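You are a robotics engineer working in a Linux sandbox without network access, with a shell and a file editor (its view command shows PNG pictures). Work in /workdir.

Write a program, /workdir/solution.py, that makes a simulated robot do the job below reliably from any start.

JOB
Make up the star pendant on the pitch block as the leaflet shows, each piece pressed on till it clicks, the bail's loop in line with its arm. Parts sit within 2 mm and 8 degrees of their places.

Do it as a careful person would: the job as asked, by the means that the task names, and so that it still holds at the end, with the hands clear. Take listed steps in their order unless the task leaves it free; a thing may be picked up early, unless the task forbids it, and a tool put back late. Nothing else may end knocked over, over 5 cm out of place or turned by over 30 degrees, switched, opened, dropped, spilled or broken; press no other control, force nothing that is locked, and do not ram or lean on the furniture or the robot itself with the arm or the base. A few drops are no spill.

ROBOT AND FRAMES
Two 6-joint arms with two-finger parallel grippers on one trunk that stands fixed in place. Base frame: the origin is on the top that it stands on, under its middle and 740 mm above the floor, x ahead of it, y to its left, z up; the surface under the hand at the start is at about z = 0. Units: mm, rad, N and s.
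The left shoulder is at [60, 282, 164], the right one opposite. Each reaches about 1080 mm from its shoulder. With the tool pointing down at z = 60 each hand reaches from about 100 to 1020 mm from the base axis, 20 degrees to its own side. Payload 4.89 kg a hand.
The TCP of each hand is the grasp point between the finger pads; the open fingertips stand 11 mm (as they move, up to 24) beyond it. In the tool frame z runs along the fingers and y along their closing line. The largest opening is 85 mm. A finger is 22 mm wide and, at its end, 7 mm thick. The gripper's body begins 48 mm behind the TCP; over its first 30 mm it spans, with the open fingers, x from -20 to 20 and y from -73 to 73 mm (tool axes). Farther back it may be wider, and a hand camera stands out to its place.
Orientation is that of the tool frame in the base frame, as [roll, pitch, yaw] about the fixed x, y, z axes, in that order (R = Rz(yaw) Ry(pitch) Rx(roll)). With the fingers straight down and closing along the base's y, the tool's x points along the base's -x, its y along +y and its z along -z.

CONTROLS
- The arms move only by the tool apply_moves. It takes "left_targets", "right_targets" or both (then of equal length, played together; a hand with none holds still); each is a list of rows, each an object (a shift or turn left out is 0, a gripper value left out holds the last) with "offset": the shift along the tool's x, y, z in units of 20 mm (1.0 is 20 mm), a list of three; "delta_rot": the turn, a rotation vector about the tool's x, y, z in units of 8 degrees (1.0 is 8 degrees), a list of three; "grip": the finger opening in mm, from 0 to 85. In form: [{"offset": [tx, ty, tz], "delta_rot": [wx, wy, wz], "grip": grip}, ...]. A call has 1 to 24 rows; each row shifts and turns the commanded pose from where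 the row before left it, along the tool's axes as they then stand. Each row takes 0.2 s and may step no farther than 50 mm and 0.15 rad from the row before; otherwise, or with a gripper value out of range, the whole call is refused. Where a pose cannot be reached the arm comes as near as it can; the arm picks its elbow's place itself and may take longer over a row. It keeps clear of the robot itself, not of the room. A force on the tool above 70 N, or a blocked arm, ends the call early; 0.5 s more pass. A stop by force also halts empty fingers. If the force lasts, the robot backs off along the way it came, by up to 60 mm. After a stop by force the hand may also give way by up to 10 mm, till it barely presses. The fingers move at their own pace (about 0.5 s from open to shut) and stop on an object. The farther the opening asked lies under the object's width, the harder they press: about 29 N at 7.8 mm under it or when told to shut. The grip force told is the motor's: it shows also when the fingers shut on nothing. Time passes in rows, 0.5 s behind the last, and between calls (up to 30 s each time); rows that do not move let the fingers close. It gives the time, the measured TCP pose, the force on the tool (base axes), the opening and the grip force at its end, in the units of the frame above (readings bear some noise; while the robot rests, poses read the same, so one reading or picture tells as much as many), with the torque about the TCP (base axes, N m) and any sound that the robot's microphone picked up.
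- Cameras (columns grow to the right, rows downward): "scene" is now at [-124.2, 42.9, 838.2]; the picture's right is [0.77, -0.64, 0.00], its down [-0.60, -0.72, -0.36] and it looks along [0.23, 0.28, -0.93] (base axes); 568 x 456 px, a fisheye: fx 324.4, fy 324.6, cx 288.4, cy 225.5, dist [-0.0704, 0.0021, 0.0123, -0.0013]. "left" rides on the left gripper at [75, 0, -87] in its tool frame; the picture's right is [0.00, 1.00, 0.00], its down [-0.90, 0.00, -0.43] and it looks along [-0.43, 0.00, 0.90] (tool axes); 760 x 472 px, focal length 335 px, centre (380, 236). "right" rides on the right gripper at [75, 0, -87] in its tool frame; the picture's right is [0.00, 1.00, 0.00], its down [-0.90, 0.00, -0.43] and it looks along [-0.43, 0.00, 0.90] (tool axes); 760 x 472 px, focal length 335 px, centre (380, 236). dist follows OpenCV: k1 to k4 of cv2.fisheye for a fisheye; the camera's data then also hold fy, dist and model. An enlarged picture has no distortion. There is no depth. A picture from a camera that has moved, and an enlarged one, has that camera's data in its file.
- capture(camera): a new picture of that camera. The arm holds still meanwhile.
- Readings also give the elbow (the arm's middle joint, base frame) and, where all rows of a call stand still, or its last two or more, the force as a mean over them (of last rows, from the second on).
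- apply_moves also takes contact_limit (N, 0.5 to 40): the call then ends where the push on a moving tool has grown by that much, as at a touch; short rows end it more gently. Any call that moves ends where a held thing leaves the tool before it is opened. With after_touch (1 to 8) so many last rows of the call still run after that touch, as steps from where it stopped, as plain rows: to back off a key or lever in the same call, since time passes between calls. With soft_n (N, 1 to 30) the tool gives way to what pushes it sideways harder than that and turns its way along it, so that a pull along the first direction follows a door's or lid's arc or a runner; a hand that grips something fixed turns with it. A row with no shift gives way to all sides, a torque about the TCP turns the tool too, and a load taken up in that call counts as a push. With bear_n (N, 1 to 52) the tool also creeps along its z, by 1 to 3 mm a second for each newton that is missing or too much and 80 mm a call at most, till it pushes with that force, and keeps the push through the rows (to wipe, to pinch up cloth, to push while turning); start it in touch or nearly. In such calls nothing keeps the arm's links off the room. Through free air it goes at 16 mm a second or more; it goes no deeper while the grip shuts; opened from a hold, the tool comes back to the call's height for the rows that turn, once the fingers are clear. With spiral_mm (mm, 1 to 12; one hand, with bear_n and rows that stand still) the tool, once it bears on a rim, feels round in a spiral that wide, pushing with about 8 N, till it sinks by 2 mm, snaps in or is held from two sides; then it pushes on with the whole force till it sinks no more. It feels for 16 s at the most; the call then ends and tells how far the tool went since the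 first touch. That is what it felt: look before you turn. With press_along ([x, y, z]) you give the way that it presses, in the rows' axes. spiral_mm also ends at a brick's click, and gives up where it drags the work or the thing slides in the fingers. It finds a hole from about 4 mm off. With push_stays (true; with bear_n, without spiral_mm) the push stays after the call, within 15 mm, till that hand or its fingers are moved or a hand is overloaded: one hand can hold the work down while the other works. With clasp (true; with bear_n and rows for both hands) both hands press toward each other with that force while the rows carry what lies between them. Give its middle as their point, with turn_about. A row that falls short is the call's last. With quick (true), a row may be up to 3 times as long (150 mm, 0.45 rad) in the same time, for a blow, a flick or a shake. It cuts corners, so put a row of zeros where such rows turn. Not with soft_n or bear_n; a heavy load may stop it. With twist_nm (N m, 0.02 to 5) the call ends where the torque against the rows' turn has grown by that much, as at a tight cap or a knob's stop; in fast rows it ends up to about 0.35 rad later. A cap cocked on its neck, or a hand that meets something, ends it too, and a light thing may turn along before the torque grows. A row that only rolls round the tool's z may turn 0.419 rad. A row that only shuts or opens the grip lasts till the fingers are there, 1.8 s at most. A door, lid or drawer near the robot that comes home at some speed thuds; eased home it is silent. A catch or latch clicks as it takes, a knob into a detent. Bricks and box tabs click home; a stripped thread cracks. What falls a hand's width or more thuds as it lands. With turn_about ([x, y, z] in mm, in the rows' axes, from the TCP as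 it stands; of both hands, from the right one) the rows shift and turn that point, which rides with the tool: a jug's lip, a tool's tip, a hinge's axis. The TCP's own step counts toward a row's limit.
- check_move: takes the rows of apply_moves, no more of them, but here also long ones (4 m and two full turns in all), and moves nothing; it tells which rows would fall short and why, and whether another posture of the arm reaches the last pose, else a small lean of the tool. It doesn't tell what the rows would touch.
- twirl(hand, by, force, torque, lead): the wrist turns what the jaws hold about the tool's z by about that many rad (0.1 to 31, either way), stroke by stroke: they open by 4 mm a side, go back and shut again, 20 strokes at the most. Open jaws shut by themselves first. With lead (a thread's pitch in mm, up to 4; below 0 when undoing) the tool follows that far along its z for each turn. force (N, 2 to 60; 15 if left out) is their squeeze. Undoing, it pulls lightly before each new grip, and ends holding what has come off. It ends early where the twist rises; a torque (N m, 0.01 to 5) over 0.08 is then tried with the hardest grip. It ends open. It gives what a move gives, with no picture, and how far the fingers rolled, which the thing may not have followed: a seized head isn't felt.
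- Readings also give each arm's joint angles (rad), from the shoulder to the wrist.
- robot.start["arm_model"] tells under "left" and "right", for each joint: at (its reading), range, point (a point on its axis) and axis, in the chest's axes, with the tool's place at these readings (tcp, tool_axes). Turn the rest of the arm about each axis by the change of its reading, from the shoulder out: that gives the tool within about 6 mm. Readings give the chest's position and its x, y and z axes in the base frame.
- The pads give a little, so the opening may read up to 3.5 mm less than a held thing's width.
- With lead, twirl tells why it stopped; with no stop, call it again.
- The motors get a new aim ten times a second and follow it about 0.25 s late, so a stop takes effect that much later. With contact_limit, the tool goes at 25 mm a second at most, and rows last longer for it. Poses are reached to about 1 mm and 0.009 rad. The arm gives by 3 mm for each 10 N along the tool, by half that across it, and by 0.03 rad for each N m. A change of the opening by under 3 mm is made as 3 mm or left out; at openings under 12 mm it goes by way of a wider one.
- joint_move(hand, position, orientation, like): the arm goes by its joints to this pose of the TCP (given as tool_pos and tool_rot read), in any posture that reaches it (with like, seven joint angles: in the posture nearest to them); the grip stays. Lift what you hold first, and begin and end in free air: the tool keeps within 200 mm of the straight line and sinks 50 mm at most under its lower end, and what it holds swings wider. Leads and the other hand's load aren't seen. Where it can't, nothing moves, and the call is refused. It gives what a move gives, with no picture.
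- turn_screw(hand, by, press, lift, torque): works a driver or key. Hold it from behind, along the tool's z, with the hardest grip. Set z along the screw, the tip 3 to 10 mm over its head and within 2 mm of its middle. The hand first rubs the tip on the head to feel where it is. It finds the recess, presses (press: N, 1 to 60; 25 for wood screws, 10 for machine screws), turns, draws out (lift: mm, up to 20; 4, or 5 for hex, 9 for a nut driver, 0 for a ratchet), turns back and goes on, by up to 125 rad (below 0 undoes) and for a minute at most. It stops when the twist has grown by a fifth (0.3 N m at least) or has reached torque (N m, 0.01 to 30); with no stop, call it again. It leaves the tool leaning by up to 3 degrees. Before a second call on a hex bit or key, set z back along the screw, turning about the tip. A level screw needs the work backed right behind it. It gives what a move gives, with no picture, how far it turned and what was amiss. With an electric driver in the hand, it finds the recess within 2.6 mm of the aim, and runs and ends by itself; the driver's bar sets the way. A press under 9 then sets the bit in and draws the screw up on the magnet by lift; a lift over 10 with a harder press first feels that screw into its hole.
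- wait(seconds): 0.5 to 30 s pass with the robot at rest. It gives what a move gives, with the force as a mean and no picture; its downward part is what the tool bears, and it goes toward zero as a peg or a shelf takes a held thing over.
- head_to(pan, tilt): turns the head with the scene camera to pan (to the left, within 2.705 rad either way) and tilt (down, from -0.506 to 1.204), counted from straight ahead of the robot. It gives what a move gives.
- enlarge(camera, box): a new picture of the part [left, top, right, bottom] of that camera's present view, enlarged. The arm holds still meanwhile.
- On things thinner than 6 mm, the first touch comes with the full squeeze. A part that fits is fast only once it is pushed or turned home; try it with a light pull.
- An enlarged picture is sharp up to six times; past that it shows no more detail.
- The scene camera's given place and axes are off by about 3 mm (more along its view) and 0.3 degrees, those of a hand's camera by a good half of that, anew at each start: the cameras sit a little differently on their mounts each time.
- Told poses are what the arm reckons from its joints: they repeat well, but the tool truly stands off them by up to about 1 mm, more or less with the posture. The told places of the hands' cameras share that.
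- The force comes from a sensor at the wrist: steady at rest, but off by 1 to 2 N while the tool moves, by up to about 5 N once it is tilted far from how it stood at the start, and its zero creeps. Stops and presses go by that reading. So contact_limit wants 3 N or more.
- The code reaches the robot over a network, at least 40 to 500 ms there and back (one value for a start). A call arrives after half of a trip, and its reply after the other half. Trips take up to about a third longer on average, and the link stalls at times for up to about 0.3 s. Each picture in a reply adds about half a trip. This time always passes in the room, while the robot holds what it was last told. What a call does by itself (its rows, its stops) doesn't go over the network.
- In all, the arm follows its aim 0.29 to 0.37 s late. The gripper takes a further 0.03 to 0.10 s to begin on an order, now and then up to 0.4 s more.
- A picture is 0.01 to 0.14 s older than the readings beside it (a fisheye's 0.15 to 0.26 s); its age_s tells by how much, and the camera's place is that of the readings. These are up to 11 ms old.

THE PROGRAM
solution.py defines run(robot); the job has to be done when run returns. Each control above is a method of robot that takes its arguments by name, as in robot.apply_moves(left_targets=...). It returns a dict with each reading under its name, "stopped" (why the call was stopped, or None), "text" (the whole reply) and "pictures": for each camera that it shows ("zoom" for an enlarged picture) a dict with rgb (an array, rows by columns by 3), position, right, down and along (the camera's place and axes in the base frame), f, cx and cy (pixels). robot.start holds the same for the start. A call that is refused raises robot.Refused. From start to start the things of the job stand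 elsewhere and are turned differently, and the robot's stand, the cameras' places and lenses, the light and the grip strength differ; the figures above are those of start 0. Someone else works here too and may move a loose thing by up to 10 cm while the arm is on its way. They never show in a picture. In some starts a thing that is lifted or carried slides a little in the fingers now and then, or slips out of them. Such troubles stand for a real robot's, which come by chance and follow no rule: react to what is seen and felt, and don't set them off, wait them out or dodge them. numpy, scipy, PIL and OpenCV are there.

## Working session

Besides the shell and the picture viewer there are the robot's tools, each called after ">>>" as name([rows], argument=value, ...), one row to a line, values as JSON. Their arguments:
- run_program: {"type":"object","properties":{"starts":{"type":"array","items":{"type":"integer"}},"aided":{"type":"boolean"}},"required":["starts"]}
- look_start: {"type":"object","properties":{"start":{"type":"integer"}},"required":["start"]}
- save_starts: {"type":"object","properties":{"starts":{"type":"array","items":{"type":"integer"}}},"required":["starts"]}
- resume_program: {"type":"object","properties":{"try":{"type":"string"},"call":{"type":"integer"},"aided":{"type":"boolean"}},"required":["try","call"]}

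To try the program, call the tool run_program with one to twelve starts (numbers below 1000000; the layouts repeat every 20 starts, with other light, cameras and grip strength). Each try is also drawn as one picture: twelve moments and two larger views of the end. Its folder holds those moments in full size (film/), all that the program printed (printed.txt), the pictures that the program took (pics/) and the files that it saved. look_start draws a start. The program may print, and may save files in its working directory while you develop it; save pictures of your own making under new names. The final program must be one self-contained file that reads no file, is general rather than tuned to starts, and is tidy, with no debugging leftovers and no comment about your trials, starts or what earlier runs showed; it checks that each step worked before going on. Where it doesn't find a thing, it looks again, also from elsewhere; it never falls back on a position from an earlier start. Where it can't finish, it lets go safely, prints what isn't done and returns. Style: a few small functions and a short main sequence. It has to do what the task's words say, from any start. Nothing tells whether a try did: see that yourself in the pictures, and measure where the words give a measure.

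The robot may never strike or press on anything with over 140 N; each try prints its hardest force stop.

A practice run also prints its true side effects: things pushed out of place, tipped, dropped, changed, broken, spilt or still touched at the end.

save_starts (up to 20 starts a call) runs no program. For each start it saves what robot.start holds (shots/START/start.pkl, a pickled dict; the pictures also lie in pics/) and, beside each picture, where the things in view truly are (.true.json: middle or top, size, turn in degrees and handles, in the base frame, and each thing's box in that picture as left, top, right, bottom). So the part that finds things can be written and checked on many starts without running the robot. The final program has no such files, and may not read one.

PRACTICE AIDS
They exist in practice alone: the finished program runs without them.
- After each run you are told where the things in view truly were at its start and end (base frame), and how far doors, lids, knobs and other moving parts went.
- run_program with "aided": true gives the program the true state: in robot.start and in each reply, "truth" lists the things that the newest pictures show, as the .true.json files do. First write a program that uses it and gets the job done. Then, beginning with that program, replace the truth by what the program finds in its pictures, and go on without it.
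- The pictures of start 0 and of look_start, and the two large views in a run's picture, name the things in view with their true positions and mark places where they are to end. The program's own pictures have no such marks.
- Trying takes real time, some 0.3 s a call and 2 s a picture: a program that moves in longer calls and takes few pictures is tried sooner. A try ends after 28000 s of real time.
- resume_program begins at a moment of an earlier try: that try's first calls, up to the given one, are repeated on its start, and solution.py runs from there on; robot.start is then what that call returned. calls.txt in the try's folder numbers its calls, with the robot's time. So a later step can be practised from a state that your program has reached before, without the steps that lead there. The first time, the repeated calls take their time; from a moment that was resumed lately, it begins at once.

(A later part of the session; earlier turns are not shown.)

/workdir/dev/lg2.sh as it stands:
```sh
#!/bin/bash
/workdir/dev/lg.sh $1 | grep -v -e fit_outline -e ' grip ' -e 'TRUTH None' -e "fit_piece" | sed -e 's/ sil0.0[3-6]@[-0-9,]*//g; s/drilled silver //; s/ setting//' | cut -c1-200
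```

```bash
cd /workdir/dev; cat src/e_bench.py src/f_looking.py src/g_grasps.py
```

```text
# The bench: what stands where, and how the hands get about on it

PARKS = {"left": np.array([540.0, 300, 500]), "right": np.array([330.0, -300, 300])}


def gripper_gap(obstacles, pose, width, opening):
    """How far a hand with its TCP in this pose stays from the obstacles while it shuts from `opening` to `width`."""
    tip, half = pad_point(0, 0, opening)[2], opening / 2
    boxes = np.array([[-11, 11, width / 2, half + 7.5, tip - 19, tip], [-12, 12, -99, half + 13, -27, tip - 19],
                      [-20, 20, -99, max(62, half + 35), -80, -20], [-50, 50, -99, 50, -300, -80],
                      [40, 100, -99, 45, -115, -70]])
    inside = (obstacles - pose[0]) @ pose[1]
    inside[:, 1] = abs(inside[:, 1])
    return np.maximum(boxes[:, ::2] - inside[:, None], inside[:, None] - boxes[:, 1::2]).max(-1).min(initial=99)


def rim(pose, half_x, half_y, z):
    return placed([*pose[:2], z, pose[3]], rectangle(half_x, half_y)[0])


def ring(centre, radius, height):
    return centre + UP * height + radius * turn("z", np.arange(0, 360, 10))[:, :, 0]


def local(pose, point):
    """A point of the base frame in the frame of a thing with this pose."""
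    return (point - pose[:3]) @ turn("z", pose[3])


class Bench:
    """Where things stand, as last seen."""

    def __init__(self, robot):
        self.left, self.right = Hand(robot, "left"), Hand(robot, "right")
        self.block = self.star = self.tray = self.leaflet = None
        self.spots, self.examined, self.fitted, self.last_left = [], [], [], None

    def floor(self, point):
        """The point of the block, the tray's felt or the table below this one."""
        for pose, half in ((self.block, (68, 79)), (self.tray, (93, 73))):
            if (abs(local(pose, point))[:2] < half).all():
                return np.r_[point[:2], pose[2]]
        return np.r_[point[:2], 0.0]

    def seat(self, x, y):
        """Where the base of a piece comes to sit at this place of the star."""
        return placed(self.star, [x, y, 0])

    def leaflet_faces(self):
        along, up = (part.ravel() for part in np.meshgrid(np.arange(-216, 217, 12), np.arange(0, 266, 12)))
        return placed(self.leaflet, np.vstack([np.column_stack([96 + side * 96 * (1 - up / 265), along, up]) for side in (-1, 1)]))

    def known(self, point):
        """What close-ups have shown near this point: a list of pieces, with None for nothing."""
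        return [piece for there, piece in self.examined
                if (apart(cloud(piece), point).min() < 2.5 if piece else apart(there, point) < 4)]

    def forget(self, point, within=5):
        self.examined = [(there, piece) for there, piece in self.examined if apart(middle(piece) if piece else there, point) > within]

    def leave_at(self, point):
        """Note where a piece is about to be let go, to look for it there first."""
        self.last_left = point
        self.forget(point, 25)

    def obstacles(self, own):
        """Points of all that stands round the points `own`, without the piece that is there."""
        pins = [(x, y, 4) for x in (-63, -21, 21, 63) for y in (-42, 0, 42)]
        parts = [self.leaflet_faces(), placed(self.tray, pins), rim(self.block, 67, 78, 24), ring(self.seat(0, 0), 12.5, 6)]
        parts += [rim(self.tray, 89 + more, 69 + more, 13) for more in (0, 3, 6)]
        parts += [ring(self.seat(x, y), 1, 4) for _, x, y in LEAFLET_STEPS[1:]]
        parts += [cloud(Piece(kind, self.seat(x, y), self.star[3], 0)) for kind, x, y in self.fitted]
        for spot in self.spots:
            if apart(own, spot.point).min() > 2.5:
                known = self.known(spot.point)
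                if known and known[-1]:
                    parts.append(cloud(known[-1]))
                elif not known and spot.strength > 0.1:
                    size = (11, 17) if spot.colour == "amethyst" else (6.5, 12)
                    parts += [ring(self.floor(spot.point), size[0] * share, size[1]) for share in (0.5, 1)]
        points = np.vstack(parts)
        return points[apart(points, own[0]) < 330]

    def route(self, hand, aim):
        """Aims that lead a hand through the air to this one, within its reach and clear of the leaflet, if any do."""
        here, faces = Aim(hand.where(aim.at), hand.yaw, hand.tilt, aim.at), self.leaflet_faces()
        top, back = max(here.point[2], aim.point[2]), turn("z", self.leaflet[3]) @ [-100, 0, 20]
        over = [end._replace(point=np.r_[end.point[:2], top]) for end in (here, aim)]
        nearer = [end._replace(point=end.point + back) for end in (here, aim)]
        upright = [here._replace(point=here.point + UP * 30, tilt=0), Aim(np.r_[270, hand.foot[1] / 4, 150], aim.yaw)]
        needed = min(4, gripper_gap(faces, (hand.pos, hand.rot), 0, hand.width) - 1)
        for via in ([], over, nearer, upright):
            if all(gripper_gap(faces, pose, 0, hand.width) > needed for pose in hand.path([*via, aim])) and hand.reaches(*via, aim):
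                return [*via, aim]

    def travel(self, hand, *choices):
        """Go to the first of these aims that can be reached."""
        for aim in choices:
            if route := self.route(hand, aim):
                if stopped := hand.follow(route) or apart(hand.where(aim.at), aim.point) > 3 and hand.follow([aim]):
                    raise Setback(stopped)
                return
        raise Setback(f"the {hand.side} hand has no way to its next place")

    def view(self, hand, point, distance, aside, zoom, yaw=0.0, tilt=0.0):
        """A picture of a point from this side, or else from the nearest side that is open."""
        at = sight_point(distance, aside)
        self.travel(hand, *(Aim(point, yaw + swing, tilt, at) for swing in (0, 30, -30, 60, -60, 100, -100)))
        return hand.look(point, zoom)

    def park(self, hand):
        if np.linalg.norm(hand.pos - PARKS[hand.side]) > 10:
            hand.rise(max(120 - hand.pos[2], 0))
            self.travel(hand, Aim(PARKS[hand.side]))


# Looking for things

def survey(bench):
    """Find the block, the star, the tray and the leaflet from high above."""
    hand = bench.right
    for each in (bench.left, hand):
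        each.move([*each.pos[:2], 390])
    bench.left.move(PARKS["left"], 0)
    for stand in ([275, 100, 360], [300, 0, 420], [300, 180, 420]):
        hand.move(stand, 0)
        view = hand.look_down(1)
        bench.block, block = search_outline(view, PITCH, PITCH_Z, range(-180, 180, 3))
        bench.star, star = search_outline(view, STAR, STAR_ON_TRAY_Z, range(-180, 180, 3), avoid=bench.block)
        bench.tray, tray = search_outline(view, FELT, FELT_Z, range(-180, 0, 2))
        bench.leaflet, leaflet = search_outline(view, LEAFLET_FOOT, 0, range(-40, 41), 0.2)
        if min(block, star, tray) > 0.55 and leaflet > 0.3:
            return
    raise Failure("the block, the star, the tray and the leaflet were not all found")


def search_block(bench, hand):
    """Look from high above for the block, which is no longer where it was."""
    for shift in (0, 60):
        view = bench.view(hand, bench.block[:3] + [shift, 0, 0], 360, 3, 1, 0, 3)
        pose, score = search_outline(view, PITCH, PITCH_Z, bench.block[3] + np.arange(-60, 61, 2))
        if score > 0.45:
            bench.block = pose
            return
    raise Setback("the block was not found again")


def calibrate(bench, hand):
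    """Measure how the camera sits on the hand from views of the empty recess all round."""
    for _ in range(4):
        point = bench.block[:3]
        block, share = fit_either_way([bench.view(hand, point, 230, 15, 1.8, 0, 15)], RECESS, bench.block, 1.5, 1.5)
        if share > 0.5:
            stands = [(175, 22, -150), (170, 5, -75), (175, 22, 0), (230, 10, 0), (175, 22, 75), (170, 5, 150)]
            views = [bench.view(hand, point, distance, aside, distance / 130, hand.bearing(point) + swing)
                     for distance, aside, swing in stands]
            hand.mount = np.zeros(6)
            bench.block, share = fit_outline(views, RECESS, block, depth=1.5, hand=hand)
            if min(fit_outline([view], RECESS, bench.block, depth=1.5, reaches=[0.6])[1] for view in views) > 0.3:
                return
        search_block(bench, hand)
    raise Failure("the recess could not be measured")


def measure_tray(bench, view):
    tray, share = fit_outline([view], FELT, bench.tray, darkness, reaches=(9, 4, 1.5))
    if share < 0.7:
        rough, _ = search_outline(bench.right.look_down(1), FELT, FELT_Z, bench.tray[3] + np.arange(-60, 61, 2))
        tray, share = fit_outline([view], FELT, rough, darkness, reaches=(9, 4, 1.5))
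    if share > 0.4:
        bench.tray = tray


def scan(bench, centre):
    """Note the spots in a view from above this point, except those of the leaflet and of what is fitted."""
    try:
        view = bench.view(bench.right, centre, 400, 14, 2.15, 0, 14)
    except Setback:
        return []
    if apart(centre, bench.tray) < 1:
        measure_tray(bench, view)
    spots = [spot._replace(point=view.lift(view.project(spot.point), bench.floor(spot.point)[2] + 6)) for spot in spots_in(view)]
    fitted = [bench.seat(x, y) for _, x, y in bench.fitted]
    stones = [spot.point for spot in spots if spot.colour != "silver" and spot.strength > 0.3]
    bench.spots = []
    for spot in sorted(spots, key=lambda spot: -spot.strength):
        behind, along, _ = local(bench.leaflet, spot.point)
        taken = fitted + stones * (spot.colour == "silver")
        if (behind < -1 or abs(along) > 225) and all(apart(spot.point, other) > 8 for other in taken):
            bench.spots.append(spot)
    return bench.spots


def likely_spots(bench, colour):
    """Spots of this colour in view after view: first where a piece was last left, then clear ones, then any."""
    if (centre := bench.last_left) is not None:
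        bench.last_left = None
        yield from [spot for spot in scan(bench, centre * [1, 1, 0]) if spot.colour == colour and apart(spot.point, centre) < 25][:2]
        yield Spot(colour, centre, 1)
    for fussy in (True, False, False):
        for shift in ((0, 0, 0), (60, -200, 0), (0, 200, 0), (-110, -30, 0), (110, -60, 0)):
            spots = [spot for spot in scan(bench, bench.tray[:3] + shift) if spot.colour == colour and apart(spot.point, bench.tray) < 370]
            if fussy:
                spots = [spot for spot in spots if spot.strength > 0.1 and abs(local(bench.block, spot.point))[:2].max() > 58]
            yield from spots[:14]
        bench.examined = []


def viewpoints(bench, point, at, count):
    """Aims, well apart, at which the camera can come close and see the point unhidden."""
    hand, obstacles, worth = bench.right, bench.obstacles(point[None]), {}
    for yaw in hand.bearing(point) + np.arange(-150, 151, 15):
        ray = attitude(yaw) @ unit(CAMERA_AT - at)
        along = (obstacles - point) @ ray
        hidden = np.linalg.norm(obstacles - point - along[:, None] * ray, axis=1)[along > 0].min(initial=8)
        if gripper_gap(obstacles, tool_pose(point, yaw, 0, at), 0, 30) > 6:
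            worth[yaw] = hidden - abs(yaw - hand.yaw) / 200
    chosen = []
    for yaw in sorted(worth, key=worth.get, reverse=True):
        if len(chosen) < count and all(abs(wrap(yaw - other)) >= 100 for other in chosen) and bench.route(hand, Aim(point, yaw, 0, at)):
            chosen.append(yaw)
            yield Aim(point, yaw, 0, at)


def examine(bench, spot):
    """Take close-ups of a spot, one from straight above, and tell what lies there."""
    floor, views = bench.floor(spot.point), []
    point = floor + UP * 6
    for distance, aside, count in ((160, 0, 1), (180, 27, 2)):
        for aim in viewpoints(bench, point, sight_point(distance, aside), count):
            bench.travel(bench.right, aim)
            views.append(bench.right.look(point, 6))
    piece = identify(views, spot.colour, floor) if views else None
    if piece and any(apart(middle(piece), bench.seat(x, y)) < 6 for _, x, y in bench.fitted):
        piece = None
    bench.examined.append((point, piece))
    return piece


def find(bench, kind):
    """A loose piece of this kind, measured just now."""
    bench.right.grip(30)
    for spot in likely_spots(bench, colour_of(kind)):
        known = bench.known(spot.point)
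        if not known or known[-1] and known[-1].kind == kind:
            piece = examine(bench, spot)
            if piece and piece.kind == kind:
                return piece
    raise Failure(f"no loose {kind} was found")


# Choosing a grasp

WIDTHS = {"amethyst": 20.6, "garnet": 12.0, "turquoise": 12.0, "moonstone": 9.85, "ball": 9.9, "bail": 8.2}
TIP_HEIGHTS = {"amethyst": [7.7], "ball": [1.6], "bail": [9.7]}
LOOP_THICKNESS, STEEPEST_TILT = 4.0, 68.0


def all_round(bench):
    """Yaws in small steps, among them those along the tray's walls."""
    return bench.tray[3] + np.arange(0, 360, 7.5)


def setting_grasps(bench, piece):
    """Grasps, with their costs, in which a standing piece can go on the star; `at` is the piece's base."""
    bail = piece.kind == "bail"
    width = LOOP_THICKNESS if bail else WIDTHS[piece.kind]
    return [(Grasp(piece.base, yaw, 0, pad_point(x, -height, width), width), abs(x - 2) / 10 + height / 5)
            for yaw in ((piece.heading + 90, piece.heading - 90) if bail else all_round(bench))
            for x in (0, 2, 4, 6, 7, 8) for height in TIP_HEIGHTS.get(piece.kind, (2, 4.8))]


def righting_grasps(bench, piece):
    """Grasps in which tilting the hand turns a fallen piece toward upright."""
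    width, yaws = WIDTHS[piece.kind], [piece.heading + 180]
    if piece.kind == "bail":
        level, x, depth, tilt = 3.5, 8.5, 3.0, -11
    elif piece.tip > 150:
        level, x, depth, tilt, yaws = 6.3, -3.3, 3.0, -22, all_round(bench)
    else:
        level, x, depth, tilt = 4.0, -9.7, min(width / 2 - 1.6, 5), 0
    point = piece.base + level * lean(piece.heading, piece.tip)[:, 2]
    return [(Grasp(point, yaw, tilt, pad_point(x, depth, width), width), abs(wrap(yaw - piece.heading - 180)) / 200) for yaw in yaws]


def carrying_grasps(bench, piece):
    """Any grasps that are good enough to carry a piece to a roomier place; a leaning hand reaches nearer to its arm's foot."""
    points, options = cloud(piece), []
    body = piece.base + 4 * lean(piece.heading, piece.tip)[:, 2]
    floor, top = points[:, 2].min(), points[:, 2].max()
    heights = (1.0, 4.8, 7.6) if top - floor > 11.5 and piece.kind != "bail" else (1.0,)
    for yaw in all_round(bench):
        seen = (points - body) @ attitude(yaw)
        for x, tilt in [(x, 0) for x in (-8, -6, -3, 0, 3, 6, 8)] + [(-6, 10), (-6, 20)]:
            across = seen[abs(seen[:, 0] + x) < 11, 1]
            point, width = body + attitude(yaw)[:, 1] * (across.max() + across.min()) / 2, np.ptp(across)
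            for height in heights:
                at = pad_point(x, point[2] - floor - height - (11 + x) * np.sin(np.radians(tilt)), width)
                options.append((Grasp(point, yaw, tilt, at, width), width / 5 + abs(x) / 20 + height / 5 + tilt / 5))
    return options


def room(obstacles, grasp, spare=4):
    """The gap that a grasp leaves when the fingers are opened by `spare` more than the piece needs."""
    return gripper_gap(obstacles, tool_pose(*grasp[:4]), grasp.width, max(grasp.width + spare, 12))


def choose(bench, piece, options, daring):
    """The best of these grasps that has room and is within reach, if any; `daring` mixes chance into the choice."""
    hand, obstacles = bench.right, bench.obstacles(cloud(piece))
    obstacles = obstacles[apart(obstacles, piece.base) < np.where(obstacles[:, 2] < 45, 40, 200)]
    ranked, too_far = [], set()
    for grasp, cost in options:
        grasp = grasp._replace(yaw=hand.wound(grasp.yaw, grasp.point))
        swing, gap = abs(grasp.yaw - hand.bearing(grasp.point)), room(obstacles, grasp)
        if swing < 168 and gap > 0.8:
            ranked.append((cost - min(gap, 3) + swing / 500 + daring * np.random.rand(), grasp))
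    for _, grasp in sorted(ranked, key=lambda option: option[0]):
        if (key := (grasp.yaw // 30, grasp.tilt)) not in too_far and hand.reaches(Aim(*grasp[:4])):
            return grasp
        too_far.add(key)


def free_place(bench, hand, tilt):
    """A point of the bare table with room round it for the hand and for later grasps."""
    home = np.array([380, -310, 0] if hand is bench.right else [180, 0, 0])
    points = [home + [x, y, 0.0] for x in range(-40, 61, 20) for y in range(-80, 61, 20)]
    obstacles = bench.obstacles(home[None] + [0, 0, 999])

    def worth(point):
        gap = gripper_gap(obstacles, tool_pose(point, -25, tilt, pad_point(-11, 0, 20)), 0, 35)
        return min(apart(obstacles, point).min(), gap + 30, 50) - apart(point, home) / 10 - 99 * bench.floor(point)[2]

    return max(points, key=worth)
```

```bash
cd /workdir/dev; cat src/h_steps.py src/i_star.py src/j_main.py src/zdev.py; cat lg.sh
```

```text
# Handling the pieces

def pick(bench, piece, grasp):
    """Take a piece and lift it; returns the grasp as it turned out."""
    hand, obstacles = bench.right, bench.obstacles(cloud(piece))
    spare = next((spare for spare in (10, 7) if room(obstacles, grasp, spare) > 2), 4)
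    hand.grip(max(grasp.width + spare, 12))
    bench.travel(hand, Aim(grasp.point + UP * 45, grasp.yaw, grasp.tilt, grasp.at))
    hand.move(grasp.point + UP * 22, at=grasp.at)
    bench.forget(middle(piece))
    if hand.lower(grasp.point, grasp.at) > 1.3:
        hand.rise(45)
        raise Setback(f"the fingers met something above the {piece.kind}")
    hand.grip(0)
    at = hand.rot.T @ (grasp.point - hand.pos) * [1, 0, 1]
    hand.rise(45)
    if not hand.holds():
        raise Setback(f"the fingers did not get the {piece.kind}")
    return grasp._replace(at=at)


def set_down(bench, hand, at, height, yaw=-25.0, tilt=0.0):
    """Put what the hand holds on a free place; `at` will be at most about `height` above the table."""
    point = free_place(bench, hand, tilt)
    bench.leave_at(point)
    bench.travel(hand, Aim(point + UP * (height + 50), yaw, max(hand.tilt, 0), at))
    hand.move(point + UP * (height + 25), tilt=tilt, at=at)
    hand.move(point + UP * (height + 6), at=at, step=10)
    hand.lower(point - UP * 3, at, 0.6)
    hand.grip(hand.width + 12)
    hand.rise(40)
    hand.move(point + UP * 80, tilt=0, at=at)


def free_hands(bench):
    """Put down what a hand still holds after a setback, and get the left one out of the way."""
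    for hand in (bench.left, bench.right):
        if hand.pos[2] < 70:
            hand.rise(30)
        if hand.holds():
            set_down(bench, hand, pad_point(0, 0, hand.width), 10)
        if hand is bench.left:
            bench.park(hand)


def height_of(piece, grasp, tilt):
    """How high the grasp's point is when the piece touches the table with the hand at this tilt."""
    return -((cloud(piece) - grasp.point) @ attitude(grasp.yaw, grasp.tilt) @ attitude(0, tilt).T)[:, 2].min()


def stand_up(bench, piece, grasp):
    """Tilt the held piece toward upright and let it tip onto its base."""
    set_down(bench, bench.right, grasp.at, height_of(piece, grasp, STEEPEST_TILT), tilt=STEEPEST_TILT)


def carry_aside(bench, piece, grasp):
    """Lay the held piece on a free place, pointing the way that suits its next grasp."""
    yaw = wrap(grasp.yaw - 150 - piece.heading) if 0 < piece.tip < 150 else -25
    set_down(bench, bench.right, grasp.at, height_of(piece, grasp, grasp.tilt), np.clip(yaw, -140, 140), grasp.tilt)


def nudge(bench, piece):
    """Draw a piece that no grasp reaches toward more room, with the shut fingertips on its top."""
    hand, points = bench.right, cloud(piece)
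    obstacles, top = bench.obstacles(points), points[points[:, 2].argmax()]
    low = obstacles[(obstacles[:, 2] > points[:, 2].min() + 5) & (obstacles[:, 2] < 45)]
    way = max(turn("z", all_round(bench))[:, :, 0], key=lambda way: min(apart(low, top + way * far).min() - far / 4 for far in (4, 12, 20)))
    yaw, at = max(((yaw, pad_point(x, 0, 0)) for yaw in hand.bearing(top) + np.arange(-150, 151, 15) for x in (-6, 0, 6)),
                  key=lambda pose: min(gripper_gap(obstacles, tool_pose(top, pose[0], 0, pose[1]), 0, 0), 2) + (attitude(pose[0]) @ pose[1]) @ way / 6)
    hand.grip(0)
    bench.travel(hand, Aim(top + UP * 40, yaw, 0, at))
    hand.move(top + UP * 6, at=at, step=12, contact_limit=4)
    hand.lower(top - UP * 2, at, 0.4)
    hand.move(hand.pos + way * 22, step=2, contact_limit=10)
    hand.rise(45)


def roll_upright(bench, ball):
    """Roll a tipped ball onto its flat under a shut fingertip; returns whether there was room for that."""
    hand, obstacles, at = bench.right, bench.obstacles(cloud(ball)), pad_point(0, 0, 0, 3.5)
    top, way = middle(ball) + UP * 2 * BALL_RADIUS, turn("z", ball.heading)[:, 0] * BALL_RADIUS * -np.radians(ball.tip - 8)
    tops = top + way * np.linspace(0, 1, 5)[:, None]
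    if apart(obstacles[obstacles[:, 2] > top[2] - 9.5, None], tops[1:]).min() < 6:
        return False
    for yaw in sorted(hand.wound(ball.heading + np.array([0, 180]), top), key=lambda yaw: abs(yaw - hand.bearing(top))):
        if min(gripper_gap(obstacles, tool_pose(2 * point - top - way / 2, yaw, 0, at), 0, 0) for point in tops) > 1.5:
            hand.grip(0)
            bench.travel(hand, Aim(top - way / 2 + UP * 25, yaw, 0, at))
            bench.leave_at(tops[-1])
            hand.lower(top - way / 2 + UP * 4, at, 4)
            if abs(hand.lower(top - way / 2 - UP * 3, at, 0.5) - 3) < 2.5:
                hand.play([{}] * 2 + [{"offset": list(hand.rot.T @ way / 180)}] * 18 + [{}], bear_n=4)
            hand.rise(40)
            return True
    return False


def hand_over(bench, grasp):
    """Turn the bail upright in the air and take its loop in the left hand; returns where its base is in that hand."""
    left, right = bench.left, bench.right
    base, at = np.array([250.0, -170, 140]), pad_point(2, -10.5, LOOP_THICKNESS)
    socket = grasp.at - [3.5, 0, 0]
    bench.travel(right, Aim(base, -60, 0, socket))
    bench.travel(right, Aim(base, -60, 90, socket))
    left.grip(16)
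    bench.travel(left, Aim(right.where(socket) + UP * 120, 30, 0, at))
    left.move(right.where(socket) + UP * 20, at=at, step=20)
    if left.lower(right.where(socket), at) < 2 and right.holds():
        left.grip(0)
    if not left.holds() or left.width > 7:
        left.grip(16)
        left.rise(60)
        raise Setback("the left hand did not get the bail's loop")
    right.grip(20)
    left.rise(40)
    right.move(right.pos - 70 * right.rot[:, 2])
    bench.park(right)
    return at


def hover(bench, hand, place, at):
    """Come to stand above a place of the star and measure the star from there; returns the place and the yaw for it."""
    for _ in range(5):
        outward = np.degrees(np.arctan2(place[1], place[0])) + bench.star[3] if any(place) else 0
        point = bench.seat(*place)
        bench.travel(hand, Aim(point + UP * 26, hand.wound(outward, point), 0, at))
        star, share = fit_outline([hand.look_down(1.6)], STAR, bench.star)
        if share < 0.25:
            search_block(bench, hand)
            bench.star = np.r_[bench.block[:2], STAR_Z, bench.block[3]]
            continue
        swing = star[3] - bench.star[3]
        bench.star, bench.block = star, np.r_[star[:2], PITCH_Z, star[3]]
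        if apart(bench.seat(*place), point) < 3:
            return bench.seat(*place), hand.yaw + swing
    raise Setback("the star could not be measured")


def held_base(hand, kind, at):
    """Where in the hand the held piece's base is, as the camera sees it between the fingers."""
    guess = Piece(kind, hand.where(at), hand.yaw, 0)
    view = hand.look(guess.base + UP * 6, 6)
    score, piece = match([view], [features(view, colour_of(kind))], [guess], 3, 0, 0.1)
    log("  HELD", kind, round(float(score)), hand.rot.T @ (piece.base - guess.base))
    return at


def press_top(bench, hand, kind, place):
    """Press on a piece that stands in its place with a shut fingertip."""
    at = pad_point(0 if kind == "amethyst" else 6, -SHAPES[kind][:, 2].max(), 0, 3.5)
    hand.grip(0)
    point, yaw = hover(bench, hand, place, at)
    hand.move(point + UP * 10, yaw, at=at, step=8)
    idle = hand.force
    if 0 < hand.lower(point - UP * 3, at, 0.7) < 6.5:
        hand.press((10, 20, 30, 38, 45, 45), idle)
    hand.rise(30)


def press_on(bench, hand, kind, place, at):
    """Put the held piece in its place and press till it clicks; `at` is its base."""
    point, yaw = hover(bench, hand, place, at)
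    if not hand.holds():
        raise Setback(f"the {kind} slipped out of the fingers")
    at, hand.clicked = held_base(hand, kind, at), False
    bench.leave_at(point)
    hand.lower(point + UP * 9, at, 4, yaw)
    idle, landing = hand.force, hand.lower(point, at, 0.7)
    if landing < 8:
        hand.press((8,), idle)
        if hand.where(at)[2] - point[2] > 2.5:
            hand.play([{}] * 4, bear_n=10, spiral_mm=3)
    if hand.where(at)[2] - point[2] < 2.5 and apart(hand.where(at), point) < 3:
        hand.press((8, 16, 24, 32, 32), idle)
    elif not hand.clicked:
        raise Setback(f"the {kind} did not go into its place")
    hand.grip(max(hand.width + 6, 12))
    hand.rise(30)
    if not hand.clicked:
        press_top(bench, hand, kind, place)
    if not hand.clicked:
        raise Setback(f"the {kind} did not click")
    bench.last_left = None


def make_room(bench, piece, daring):
    """Carry a piece to a free place or, where no grasp reaches it, draw it out."""
    if grasp := choose(bench, piece, carrying_grasps(bench, piece), daring):
        carry_aside(bench, piece, pick(bench, piece, grasp))
    else:
        nudge(bench, piece)


def advance(bench, kind, place, daring):
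    """Do the next thing that a piece of this kind needs; returns whether it now sits in its place."""
    piece = find(bench, kind)
    if kind == "ball" and piece.tip:
        if not roll_upright(bench, piece):
            make_room(bench, piece, daring)
    elif not (grasp := choose(bench, piece, (righting_grasps if piece.tip else setting_grasps)(bench, piece), daring)):
        make_room(bench, piece, daring)
    elif not piece.tip:
        press_on(bench, bench.right, kind, place, pick(bench, piece, grasp).at)
        return True
    elif kind == "bail":
        press_on(bench, bench.left, kind, place, hand_over(bench, pick(bench, piece, grasp)))
        return True
    else:
        stand_up(bench, piece, pick(bench, piece, grasp))
    return False


def fit_in(bench, kind, *place):
    setbacks = 0
    for _ in range(14):
        try:
            free_hands(bench)
            if advance(bench, kind, place, min(setbacks, 2)):
                return bench.fitted.append((kind, *place))
        except Setback as setback:
            print("Trying again:", setback)
            setbacks += 1
    raise Failure(f"the {kind} could not be fitted")


# The star

def measure_star(bench):
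    """Measure the star, on its tray or on the block."""
    hand = bench.right
    for _ in range(3):
        views = [bench.view(hand, bench.star[:3], 200, 10, 1.7, 0, 10), bench.view(hand, bench.star[:3], 180, 20, 1.5, 120)]
        star, share = fit_either_way(views, STAR, bench.star)
        if share > 0.4:
            bench.star = star
            return views
        view = bench.view(hand, bench.star[:3], 400, 10, 1, 0, 10)
        bench.star, _ = search_outline(view, STAR, STAR_ON_TRAY_Z, range(-180, 180, 3), avoid=bench.block)
    raise Setback("the star was not found")


def lift_star(bench):
    """Take the star by its bezel; returns where its origin is in the hand and its yaw from the hand's."""
    hand, point, at = bench.right, bench.star[:3], pad_point(0, -1, 25)
    hand.grip(34)
    bench.travel(hand, *(Aim(point + UP * 20, (bench.star[3] + 45) % 90 + more, 0, at) for more in (90, 0, -90)))
    if hand.lower(point, at) > 2.5:
        hand.rise(40)
        raise Setback("the fingers met something above the star")
    hand.grip(15)
    star, share = fit_outline([hand.look(point, 1.5)], STAR, bench.star, reaches=(2.5, 1.2, 0.6))
    if abs(hand.width - 24) > 3.5 or share < 0.25:
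        hand.grip(36)
        hand.rise(40)
        raise Setback("the fingers did not get the bezel")
    at = hand.rot.T @ (star[:3] - hand.pos)
    hand.rise(40)
    return at, star[3] - hand.yaw


def lay_star(bench, at, twist):
    hand = bench.right
    for _ in range(4):
        point = np.r_[bench.block[:2], STAR_Z]
        bench.travel(hand, Aim(point + UP * 35, hand.wound(bench.block[3] - twist, point), 0, at))
        block, share = fit_outline([hand.look_down(1.5)], RECESS, bench.block, depth=1.5)
        if share < 0.15:
            search_block(bench, hand)
        else:
            bench.block = block
            if apart(block, point) < 3:
                break
    bench.star = np.r_[bench.block[:2], STAR_Z, bench.block[3]]
    hand.lower(bench.star[:3] + UP * 6, at, 5, hand.wound(bench.block[3] - twist, point))
    hand.lower(bench.star[:3] - UP * 2, at, 0.7)
    hand.play([{}] * 4, bear_n=15, spiral_mm=2)
    hand.grip(33)
    hand.rise(40)


def lies_in_recess(bench):
    """Measure the star; returns whether it lies between the recess's walls."""
    views = measure_star(bench)
    if bench.star[2] == STAR_Z:
        bench.block, _ = fit_outline(views, RECESS_ENDS, bench.block, depth=1.5, reaches=(2.5, 1.2, 0.6))
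    return apart(bench.star, bench.block) < 1.2 and abs(wrap(bench.star[3] - bench.block[3])) < 1.5


def seat_star(bench):
    for _ in range(5):
        try:
            if lies_in_recess(bench):
                return
            lay_star(bench, *lift_star(bench))
        except Setback as setback:
            print("Trying again:", setback)
    raise Failure("the star could not be seated in the recess")


def let_go(hand):
    """Lower what the hand holds onto whatever is below it, open and rise."""
    if hand.holds():
        hand.lower(hand.pos * [1, 1, 0], np.zeros(3), 4)
        hand.grip(min(hand.width + 10, 85))
    hand.rise(60)


def run(robot):
    bench = Bench(robot)
    try:
        survey(bench)
        bench.park(bench.right)
        calibrate(bench, bench.left)
        bench.park(bench.left)
        calibrate(bench, bench.right)
        seat_star(bench)
        for step in LEAFLET_STEPS:
            fit_in(bench, *step)
        bench.park(bench.left)
        seat_star(bench)
        bench.park(bench.right)
        print("The pendant is made up.")
    except (Failure, Setback, robot.Refused) as trouble:
        print("Stopped:", trouble)
        print("Not fitted:", ", ".join(kind for kind, *_ in LEAFLET_STEPS[len(bench.fitted):]) or "nothing")
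        for hand in (bench.left, bench.right):
            let_go(hand)




import pickle, time, functools, traceback
np.set_printoptions(precision=2, suppress=True, linewidth=200)
G = dict(n=0, truth=[], t=0, bench=None, k=0)
LOG = open('log.txt', 'a')
def log(*a): print(*a, file=LOG, flush=True)
_print = print
def print(*a, **k):
    if 'file' not in k: _print(*a, file=LOG, flush=True)
    _print(*a, **k)
def save(name, obj): pickle.dump(obj, open(name + '.pk', 'wb'))
def dump(name, view): save(name, dict(view.__dict__, rgb=view.rgb.astype(np.uint8)))
def plain(o):
    if isinstance(o, tuple): return tuple(plain(x) for x in o)
    if isinstance(o, list): return [plain(x) for x in o]
    return o
def snap(name):
    b = G['bench']
    save(name, dict(block=b.block, star=b.star, tray=b.tray, leaflet=b.leaflet, fitted=b.fitted, spots=plain(b.spots), examined=plain(b.examined), mL=b.left.mount, mR=b.right.mount, yL=b.left.yaw, yR=b.right.yaw))
class Spy:
    def __init__(self, robot): self.r = robot; self.start = robot.start; self.Refused = robot.Refused
    def __getattr__(self, name):
        def call(**k):
            r = getattr(self.r, name)(**k); G['n'] += 1; G['t'] = r.get('time_s', G['t'])
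            if r.get('truth'): G['truth'] = r['truth']
            if G['t'] > G.get('cap', 1600): raise RuntimeError('time cap')
            if name == 'check_move' and 'fall short' in r['text']: log(f"    #{G['n']} check: {r['text'][:150]}")
            if name == 'apply_moves':
                side = 'left' if 'left_targets' in k else 'right'
                more = r['text'].split('head pan, tilt')[1].split('\n', 1)[1:]
                more = ' | '.join(l for l in ''.join(more).split('\n') if l.strip() and not l.startswith(('truth', 'stopped')))
                opts = {a: b for a, b in k.items() if 'targets' not in a}
                g = k[side + '_targets'][0].get('grip')
                if opts or r['stopped'] or more or g is not None:
                    log(f"    #{G['n']} {side[0]} {opts or ''} {'' if g is None else f'grip {g:.0f}'} pos {r[side + '_tool_pos']} F {r[side + '_ft_force']} w {r[side + '_width']} {str(r['stopped'] or '').split(';')[0].replace('stopped in row ', '').replace('the force on the tool changed by as much as was asked', 'TOUCH').replace(' (right hand)', '').replace(' (left hand)', '')[:120]} {more[:300]}")
            return r
        return call
def short(o):
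    if isinstance(o, (float, np.floating)): return f'{o:.2f}'
    if isinstance(o, (tuple, list)): return '(' + ', '.join(short(x) for x in o[:8]) + ')'
    if isinstance(o, (Bench, View)): return '_'
    if isinstance(o, Hand): return o.side
    if isinstance(o, np.ndarray) and o.size > 8: return '..'
    return str(o) if not callable(o) else ''
def traced(name, args=True, result=True):
    f = globals()[name]
    def g(*a, **k):
        if args: log(f"#{G['n']} t{G['t']:.0f} {name}", *[short(x) for x in a if not isinstance(x, Bench)])
        r = f(*a, **k)
        if result: log(f"  {name} ->", short(r))
        return r
    globals()[name] = g
for name in ('pick', 'set_down', 'stand_up', 'carry_aside', 'nudge', 'hand_over', 'press_top', 'press_on', 'search_block', 'lay_star', 'roll_upright', 'lift_star', 'measure_star'): traced(name, result=False)
for name in ('search_outline', 'fit_outline', 'fit_piece', 'hover', 'choose'): traced(name, args=False)
_look = Hand.look
def look(self, point, zoom):
    v = _look(self, point, zoom); v.n = G['n']; dump(f"v{G['n']:04d}", v); log(f"  look v{G['n']:04d} x{zoom:.1f}"); return v
Hand.look = look
_identify = identify
def identify(views, colour, point):
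    p = _identify(views, colour, point)
    near = [t for t in G['truth'] if t['size'][0] < 30 and apart(t['centre'], point) < 12]
    t = min(near, key=lambda t: apart(t['centre'], point)) if near else None
    save(f"id{G['n']:04d}", dict(views=[v.n for v in views], colour=colour, point=point, truth=t, piece=plain(p)))
    log(f"#{G['n']} identify {colour} {point} -> {short(p)}  TRUTH", t and (t['name'], t['centre'], t['yaw'], t['tilt']))
    return p
_scan = scan
def scan(bench, shift):
    r = _scan(bench, shift); snap(f"s{G['n']:04d}"); save(f"t{G['n']:04d}", G['truth'])
    log(f"#{G['n']} scan {shift}", ' '.join(f"{s.colour[:3]}{s.strength:.2f}@{s.point[0]:.0f},{s.point[1]:.0f}" for s in bench.spots))
    return r
_calibrate = calibrate
def calibrate(bench, hand):
    _calibrate(bench, hand); log('MOUNT', hand.side, hand.mount, bench.block)
_fit_in = fit_in
def fit_in(bench, kind, *place):
    snap(f"f{G['n']:04d}"); log(f"=== #{G['n']} t{G['t']:.0f} {kind} {place}"); _fit_in(bench, kind, *place)
_Bench = Bench.__init__
def binit(self, robot): _Bench(self, robot); G['bench'] = self
Bench.__init__ = binit
def restore(bench, d):
    bench.block, bench.star, bench.tray, bench.leaflet = (np.array(d[k]) for k in ('block', 'star', 'tray', 'leaflet'))
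    bench.fitted = list(d['fitted']); bench.left.mount, bench.right.mount = np.array(d['mL']), np.array(d['mR']); bench.left.yaw, bench.right.yaw = d['yL'], d['yR']
_run = run
def run(robot):
    t0 = time.time()
    try: main(Spy(robot))
    except Exception: print(traceback.format_exc()[-500:])
    print(f"calls {G['n']} sim {G['t']:.0f}s real {time.time() - t0:.0f}s")
main = _run
#!/bin/bash
# lg.sh run [from-regex] : compact log
sed -e 's/; the commanded pose.*heard/ heard/; s/; the commanded pose.*//; s/stopped in row //; s/ (right hand)//; s/ (left hand)//; s/the force on the tool changed by as much as was asked/TOUCH/; s/it sank and bears again, or is held from two sides/SANK/; s/| stopped.*//; s/contact_limit/cl/; s/  */ /g' /workdir/runs/$1/log.txt | grep -v -e '^ look v'
```

```bash
cd /workdir/dev; ls ../runs/021_start205 | head -20; ./lg2.sh 021_start216 | tail -60
```

```text
calls.txt
f0093.pk
f0132.pk
f0170.pk
f0208.pk
f0248.pk
f0286.pk
f0510.pk
f0549.pk
f0631.pk
f0690.pk
f0805.pk
film
film.png
id0110.pk
id0148.pk
id0186.pk
id0225.pk
id0265.pk
id0302.pk
 search_outline -> ([316.92 147.38 23.7 -96. ], 0.85)
 search_outline -> ([296.24 338.19 14.3 -87. ], 0.87)
 search_outline -> ([303.84 -74. 6. -90. ], 0.86)
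 search_outline -> ([432.72 107.81 0. 3. ], 0.84)
MOUNT left [-1.19 0.08 1.9 0.14 0.24 0.02] [319.29 146.4 23.7 -96.82]
MOUNT right [ 0.05 1.44 2.2 0.2 -0.09 0.16] [319.33 146.68 23.7 -96.86]
#54 t86 measure_star
#61 t100 lift_star
 #65 r {'cl': 3.5} pos [297.0, 336.6, 40.0] F [-0.6, 0.1, 0.1] w 34.0 
#68 t112 lay_star [-0.36 0.07 25.8 ] -225.09
 #72 r {'cl': 3.5} pos [319.2, 146.3, 55.8] F [-0.7, -0.1, -0.4] w 23.2 
 #73 r {'cl': 3.5} pos [319.5, 146.6, 49.0] F [-0.3, -0.1, 0.5] w 23.2 13: TOUCH 
 #74 r {'bear_n': 15, 'spiral_mm': 2} pos [319.2, 145.7, 48.3] F [-0.1, 0.7, 0.5] w 23.2 4: SANK 
#76 t130 measure_star
=== #82 t140 amethyst (0, 0)
#87 scan [303.84 -74. 6. ] tur0.71@361,-86 tur0.67@242,-156 gar0.38@270,-32 sil0.34@326,-103 sil0.33@332,-128 gar0.31@255,-62 sil0.31@259,-98 sil0.31@282,-142 sil0.25@315,113 sil0.12@255,25 sil0.09@21
#90 scan [ 362.65 -274.74 6. ] tur0.73@362,-84 tur0.49@487,-484 tur0.47@487,-476 tur0.44@460,-482 tur0.41@401,-476 tur0.38@445,-479 tur0.38@473,-482 tur0.37@390,-476 sil0.33@260,-98 sil0.33@326,-103 t
#93 scan [302.65 125.26 6. ] gar0.54@269,-33 gar0.53@254,-63 sil0.43@310,319 sil0.41@285,318 sil0.28@255,26 sil0.19@316,147 sil0.12@377,139 sil0.09@217,-4 sil0.08@362,-81 sil0.08@372,279 sil0.07@225,2
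#96 scan [ 192.65 -104.74 6. ] tur0.71@243,-155 sil0.52@311,87 sil0.52@176,-122 gar0.50@271,-31 gar0.46@256,-62 sil0.34@281,-142 sil0.31@259,-97 sil0.20@317,-39 sil0.15@255,25 sil0.11@318,-176 sil0.08
#99 scan [ 412.65 -134.74 6. ] tur0.67@361,-85 sil0.32@326,-102 sil0.32@332,-128
#102 scan [302.65 -74.74 6. ] tur0.70@361,-86 tur0.67@242,-156 gar0.37@271,-32 sil0.34@332,-129 sil0.33@326,-103 sil0.32@282,-143 sil0.32@259,-98 gar0.29@255,-62 sil0.27@316,113 sil0.20@253,-65 sil0.1
#105 scan [ 362.62 -275.04 6. ] tur0.73@362,-87 tur0.39@487,-486 tur0.38@468,-481 tur0.34@422,-479 tur0.34@452,-480 sil0.33@327,-105 sil0.33@260,-100 sil0.33@333,-131 tur0.28@392,-478 sil0.28@283,-145
#108 scan [302.62 124.96 6. ] gar0.51@270,-32 gar0.51@254,-63 sil0.43@310,319 sil0.41@285,318 sil0.28@255,27 sil0.16@318,145 sil0.12@377,139 sil0.09@362,-81 sil0.09@372,280 sil0.08@217,-4 sil0.07@433,
#111 scan [ 192.62 -105.04 6. ] tur0.71@243,-155 sil0.53@311,88 gar0.51@271,-32 sil0.49@176,-121 gar0.48@256,-62 sil0.33@281,-142 sil0.31@259,-97 sil0.17@318,-41 sil0.14@255,26 sil0.10@315,-176 sil0.0
#114 scan [ 412.62 -135.04 6. ] tur0.67@362,-85 sil0.32@327,-102 sil0.31@333,-128
#117 scan [302.62 -75.04 6. ] tur0.70@362,-86 tur0.68@242,-156 gar0.37@271,-32 sil0.34@326,-102 sil0.33@282,-142 sil0.32@332,-128 sil0.31@259,-97 gar0.30@256,-62 sil0.26@316,114 sil0.19@253,-64 sil0.1
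#120 scan [ 363.05 -274.56 6. ] tur0.73@363,-84 tur0.42@465,-482 tur0.41@488,-487 tur0.37@400,-477 tur0.37@444,-480 sil0.34@260,-98 tur0.34@412,-479 tur0.33@424,-481 sil0.33@327,-103 sil0.33@333,-129 
#123 scan [303.05 125.44 6. ] gar0.54@270,-33 gar0.52@255,-63 sil0.42@310,319 sil0.41@285,318 sil0.30@255,27 sil0.17@318,147 sil0.12@377,139 sil0.09@362,-81 sil0.09@372,280 sil0.08@433,40 sil0.08@217,
#126 scan [ 193.05 -104.56 6. ] tur0.70@243,-156 sil0.52@311,86 sil0.49@176,-122 gar0.48@271,-32 gar0.46@256,-62 sil0.33@281,-143 sil0.30@259,-98 sil0.20@316,-39 sil0.14@255,25 sil0.09@312,-162 sil0.0
#129 scan [ 413.05 -134.56 6. ] tur0.66@362,-86 sil0.32@333,-129 sil0.32@327,-103
Stopped: no loose amethyst was found
Not fitted: amethyst, garnet, garnet, turquoise, turquoise, moonstone, ball, ball, ball, ball, bail
calls 131 sim 204s real 268s
```

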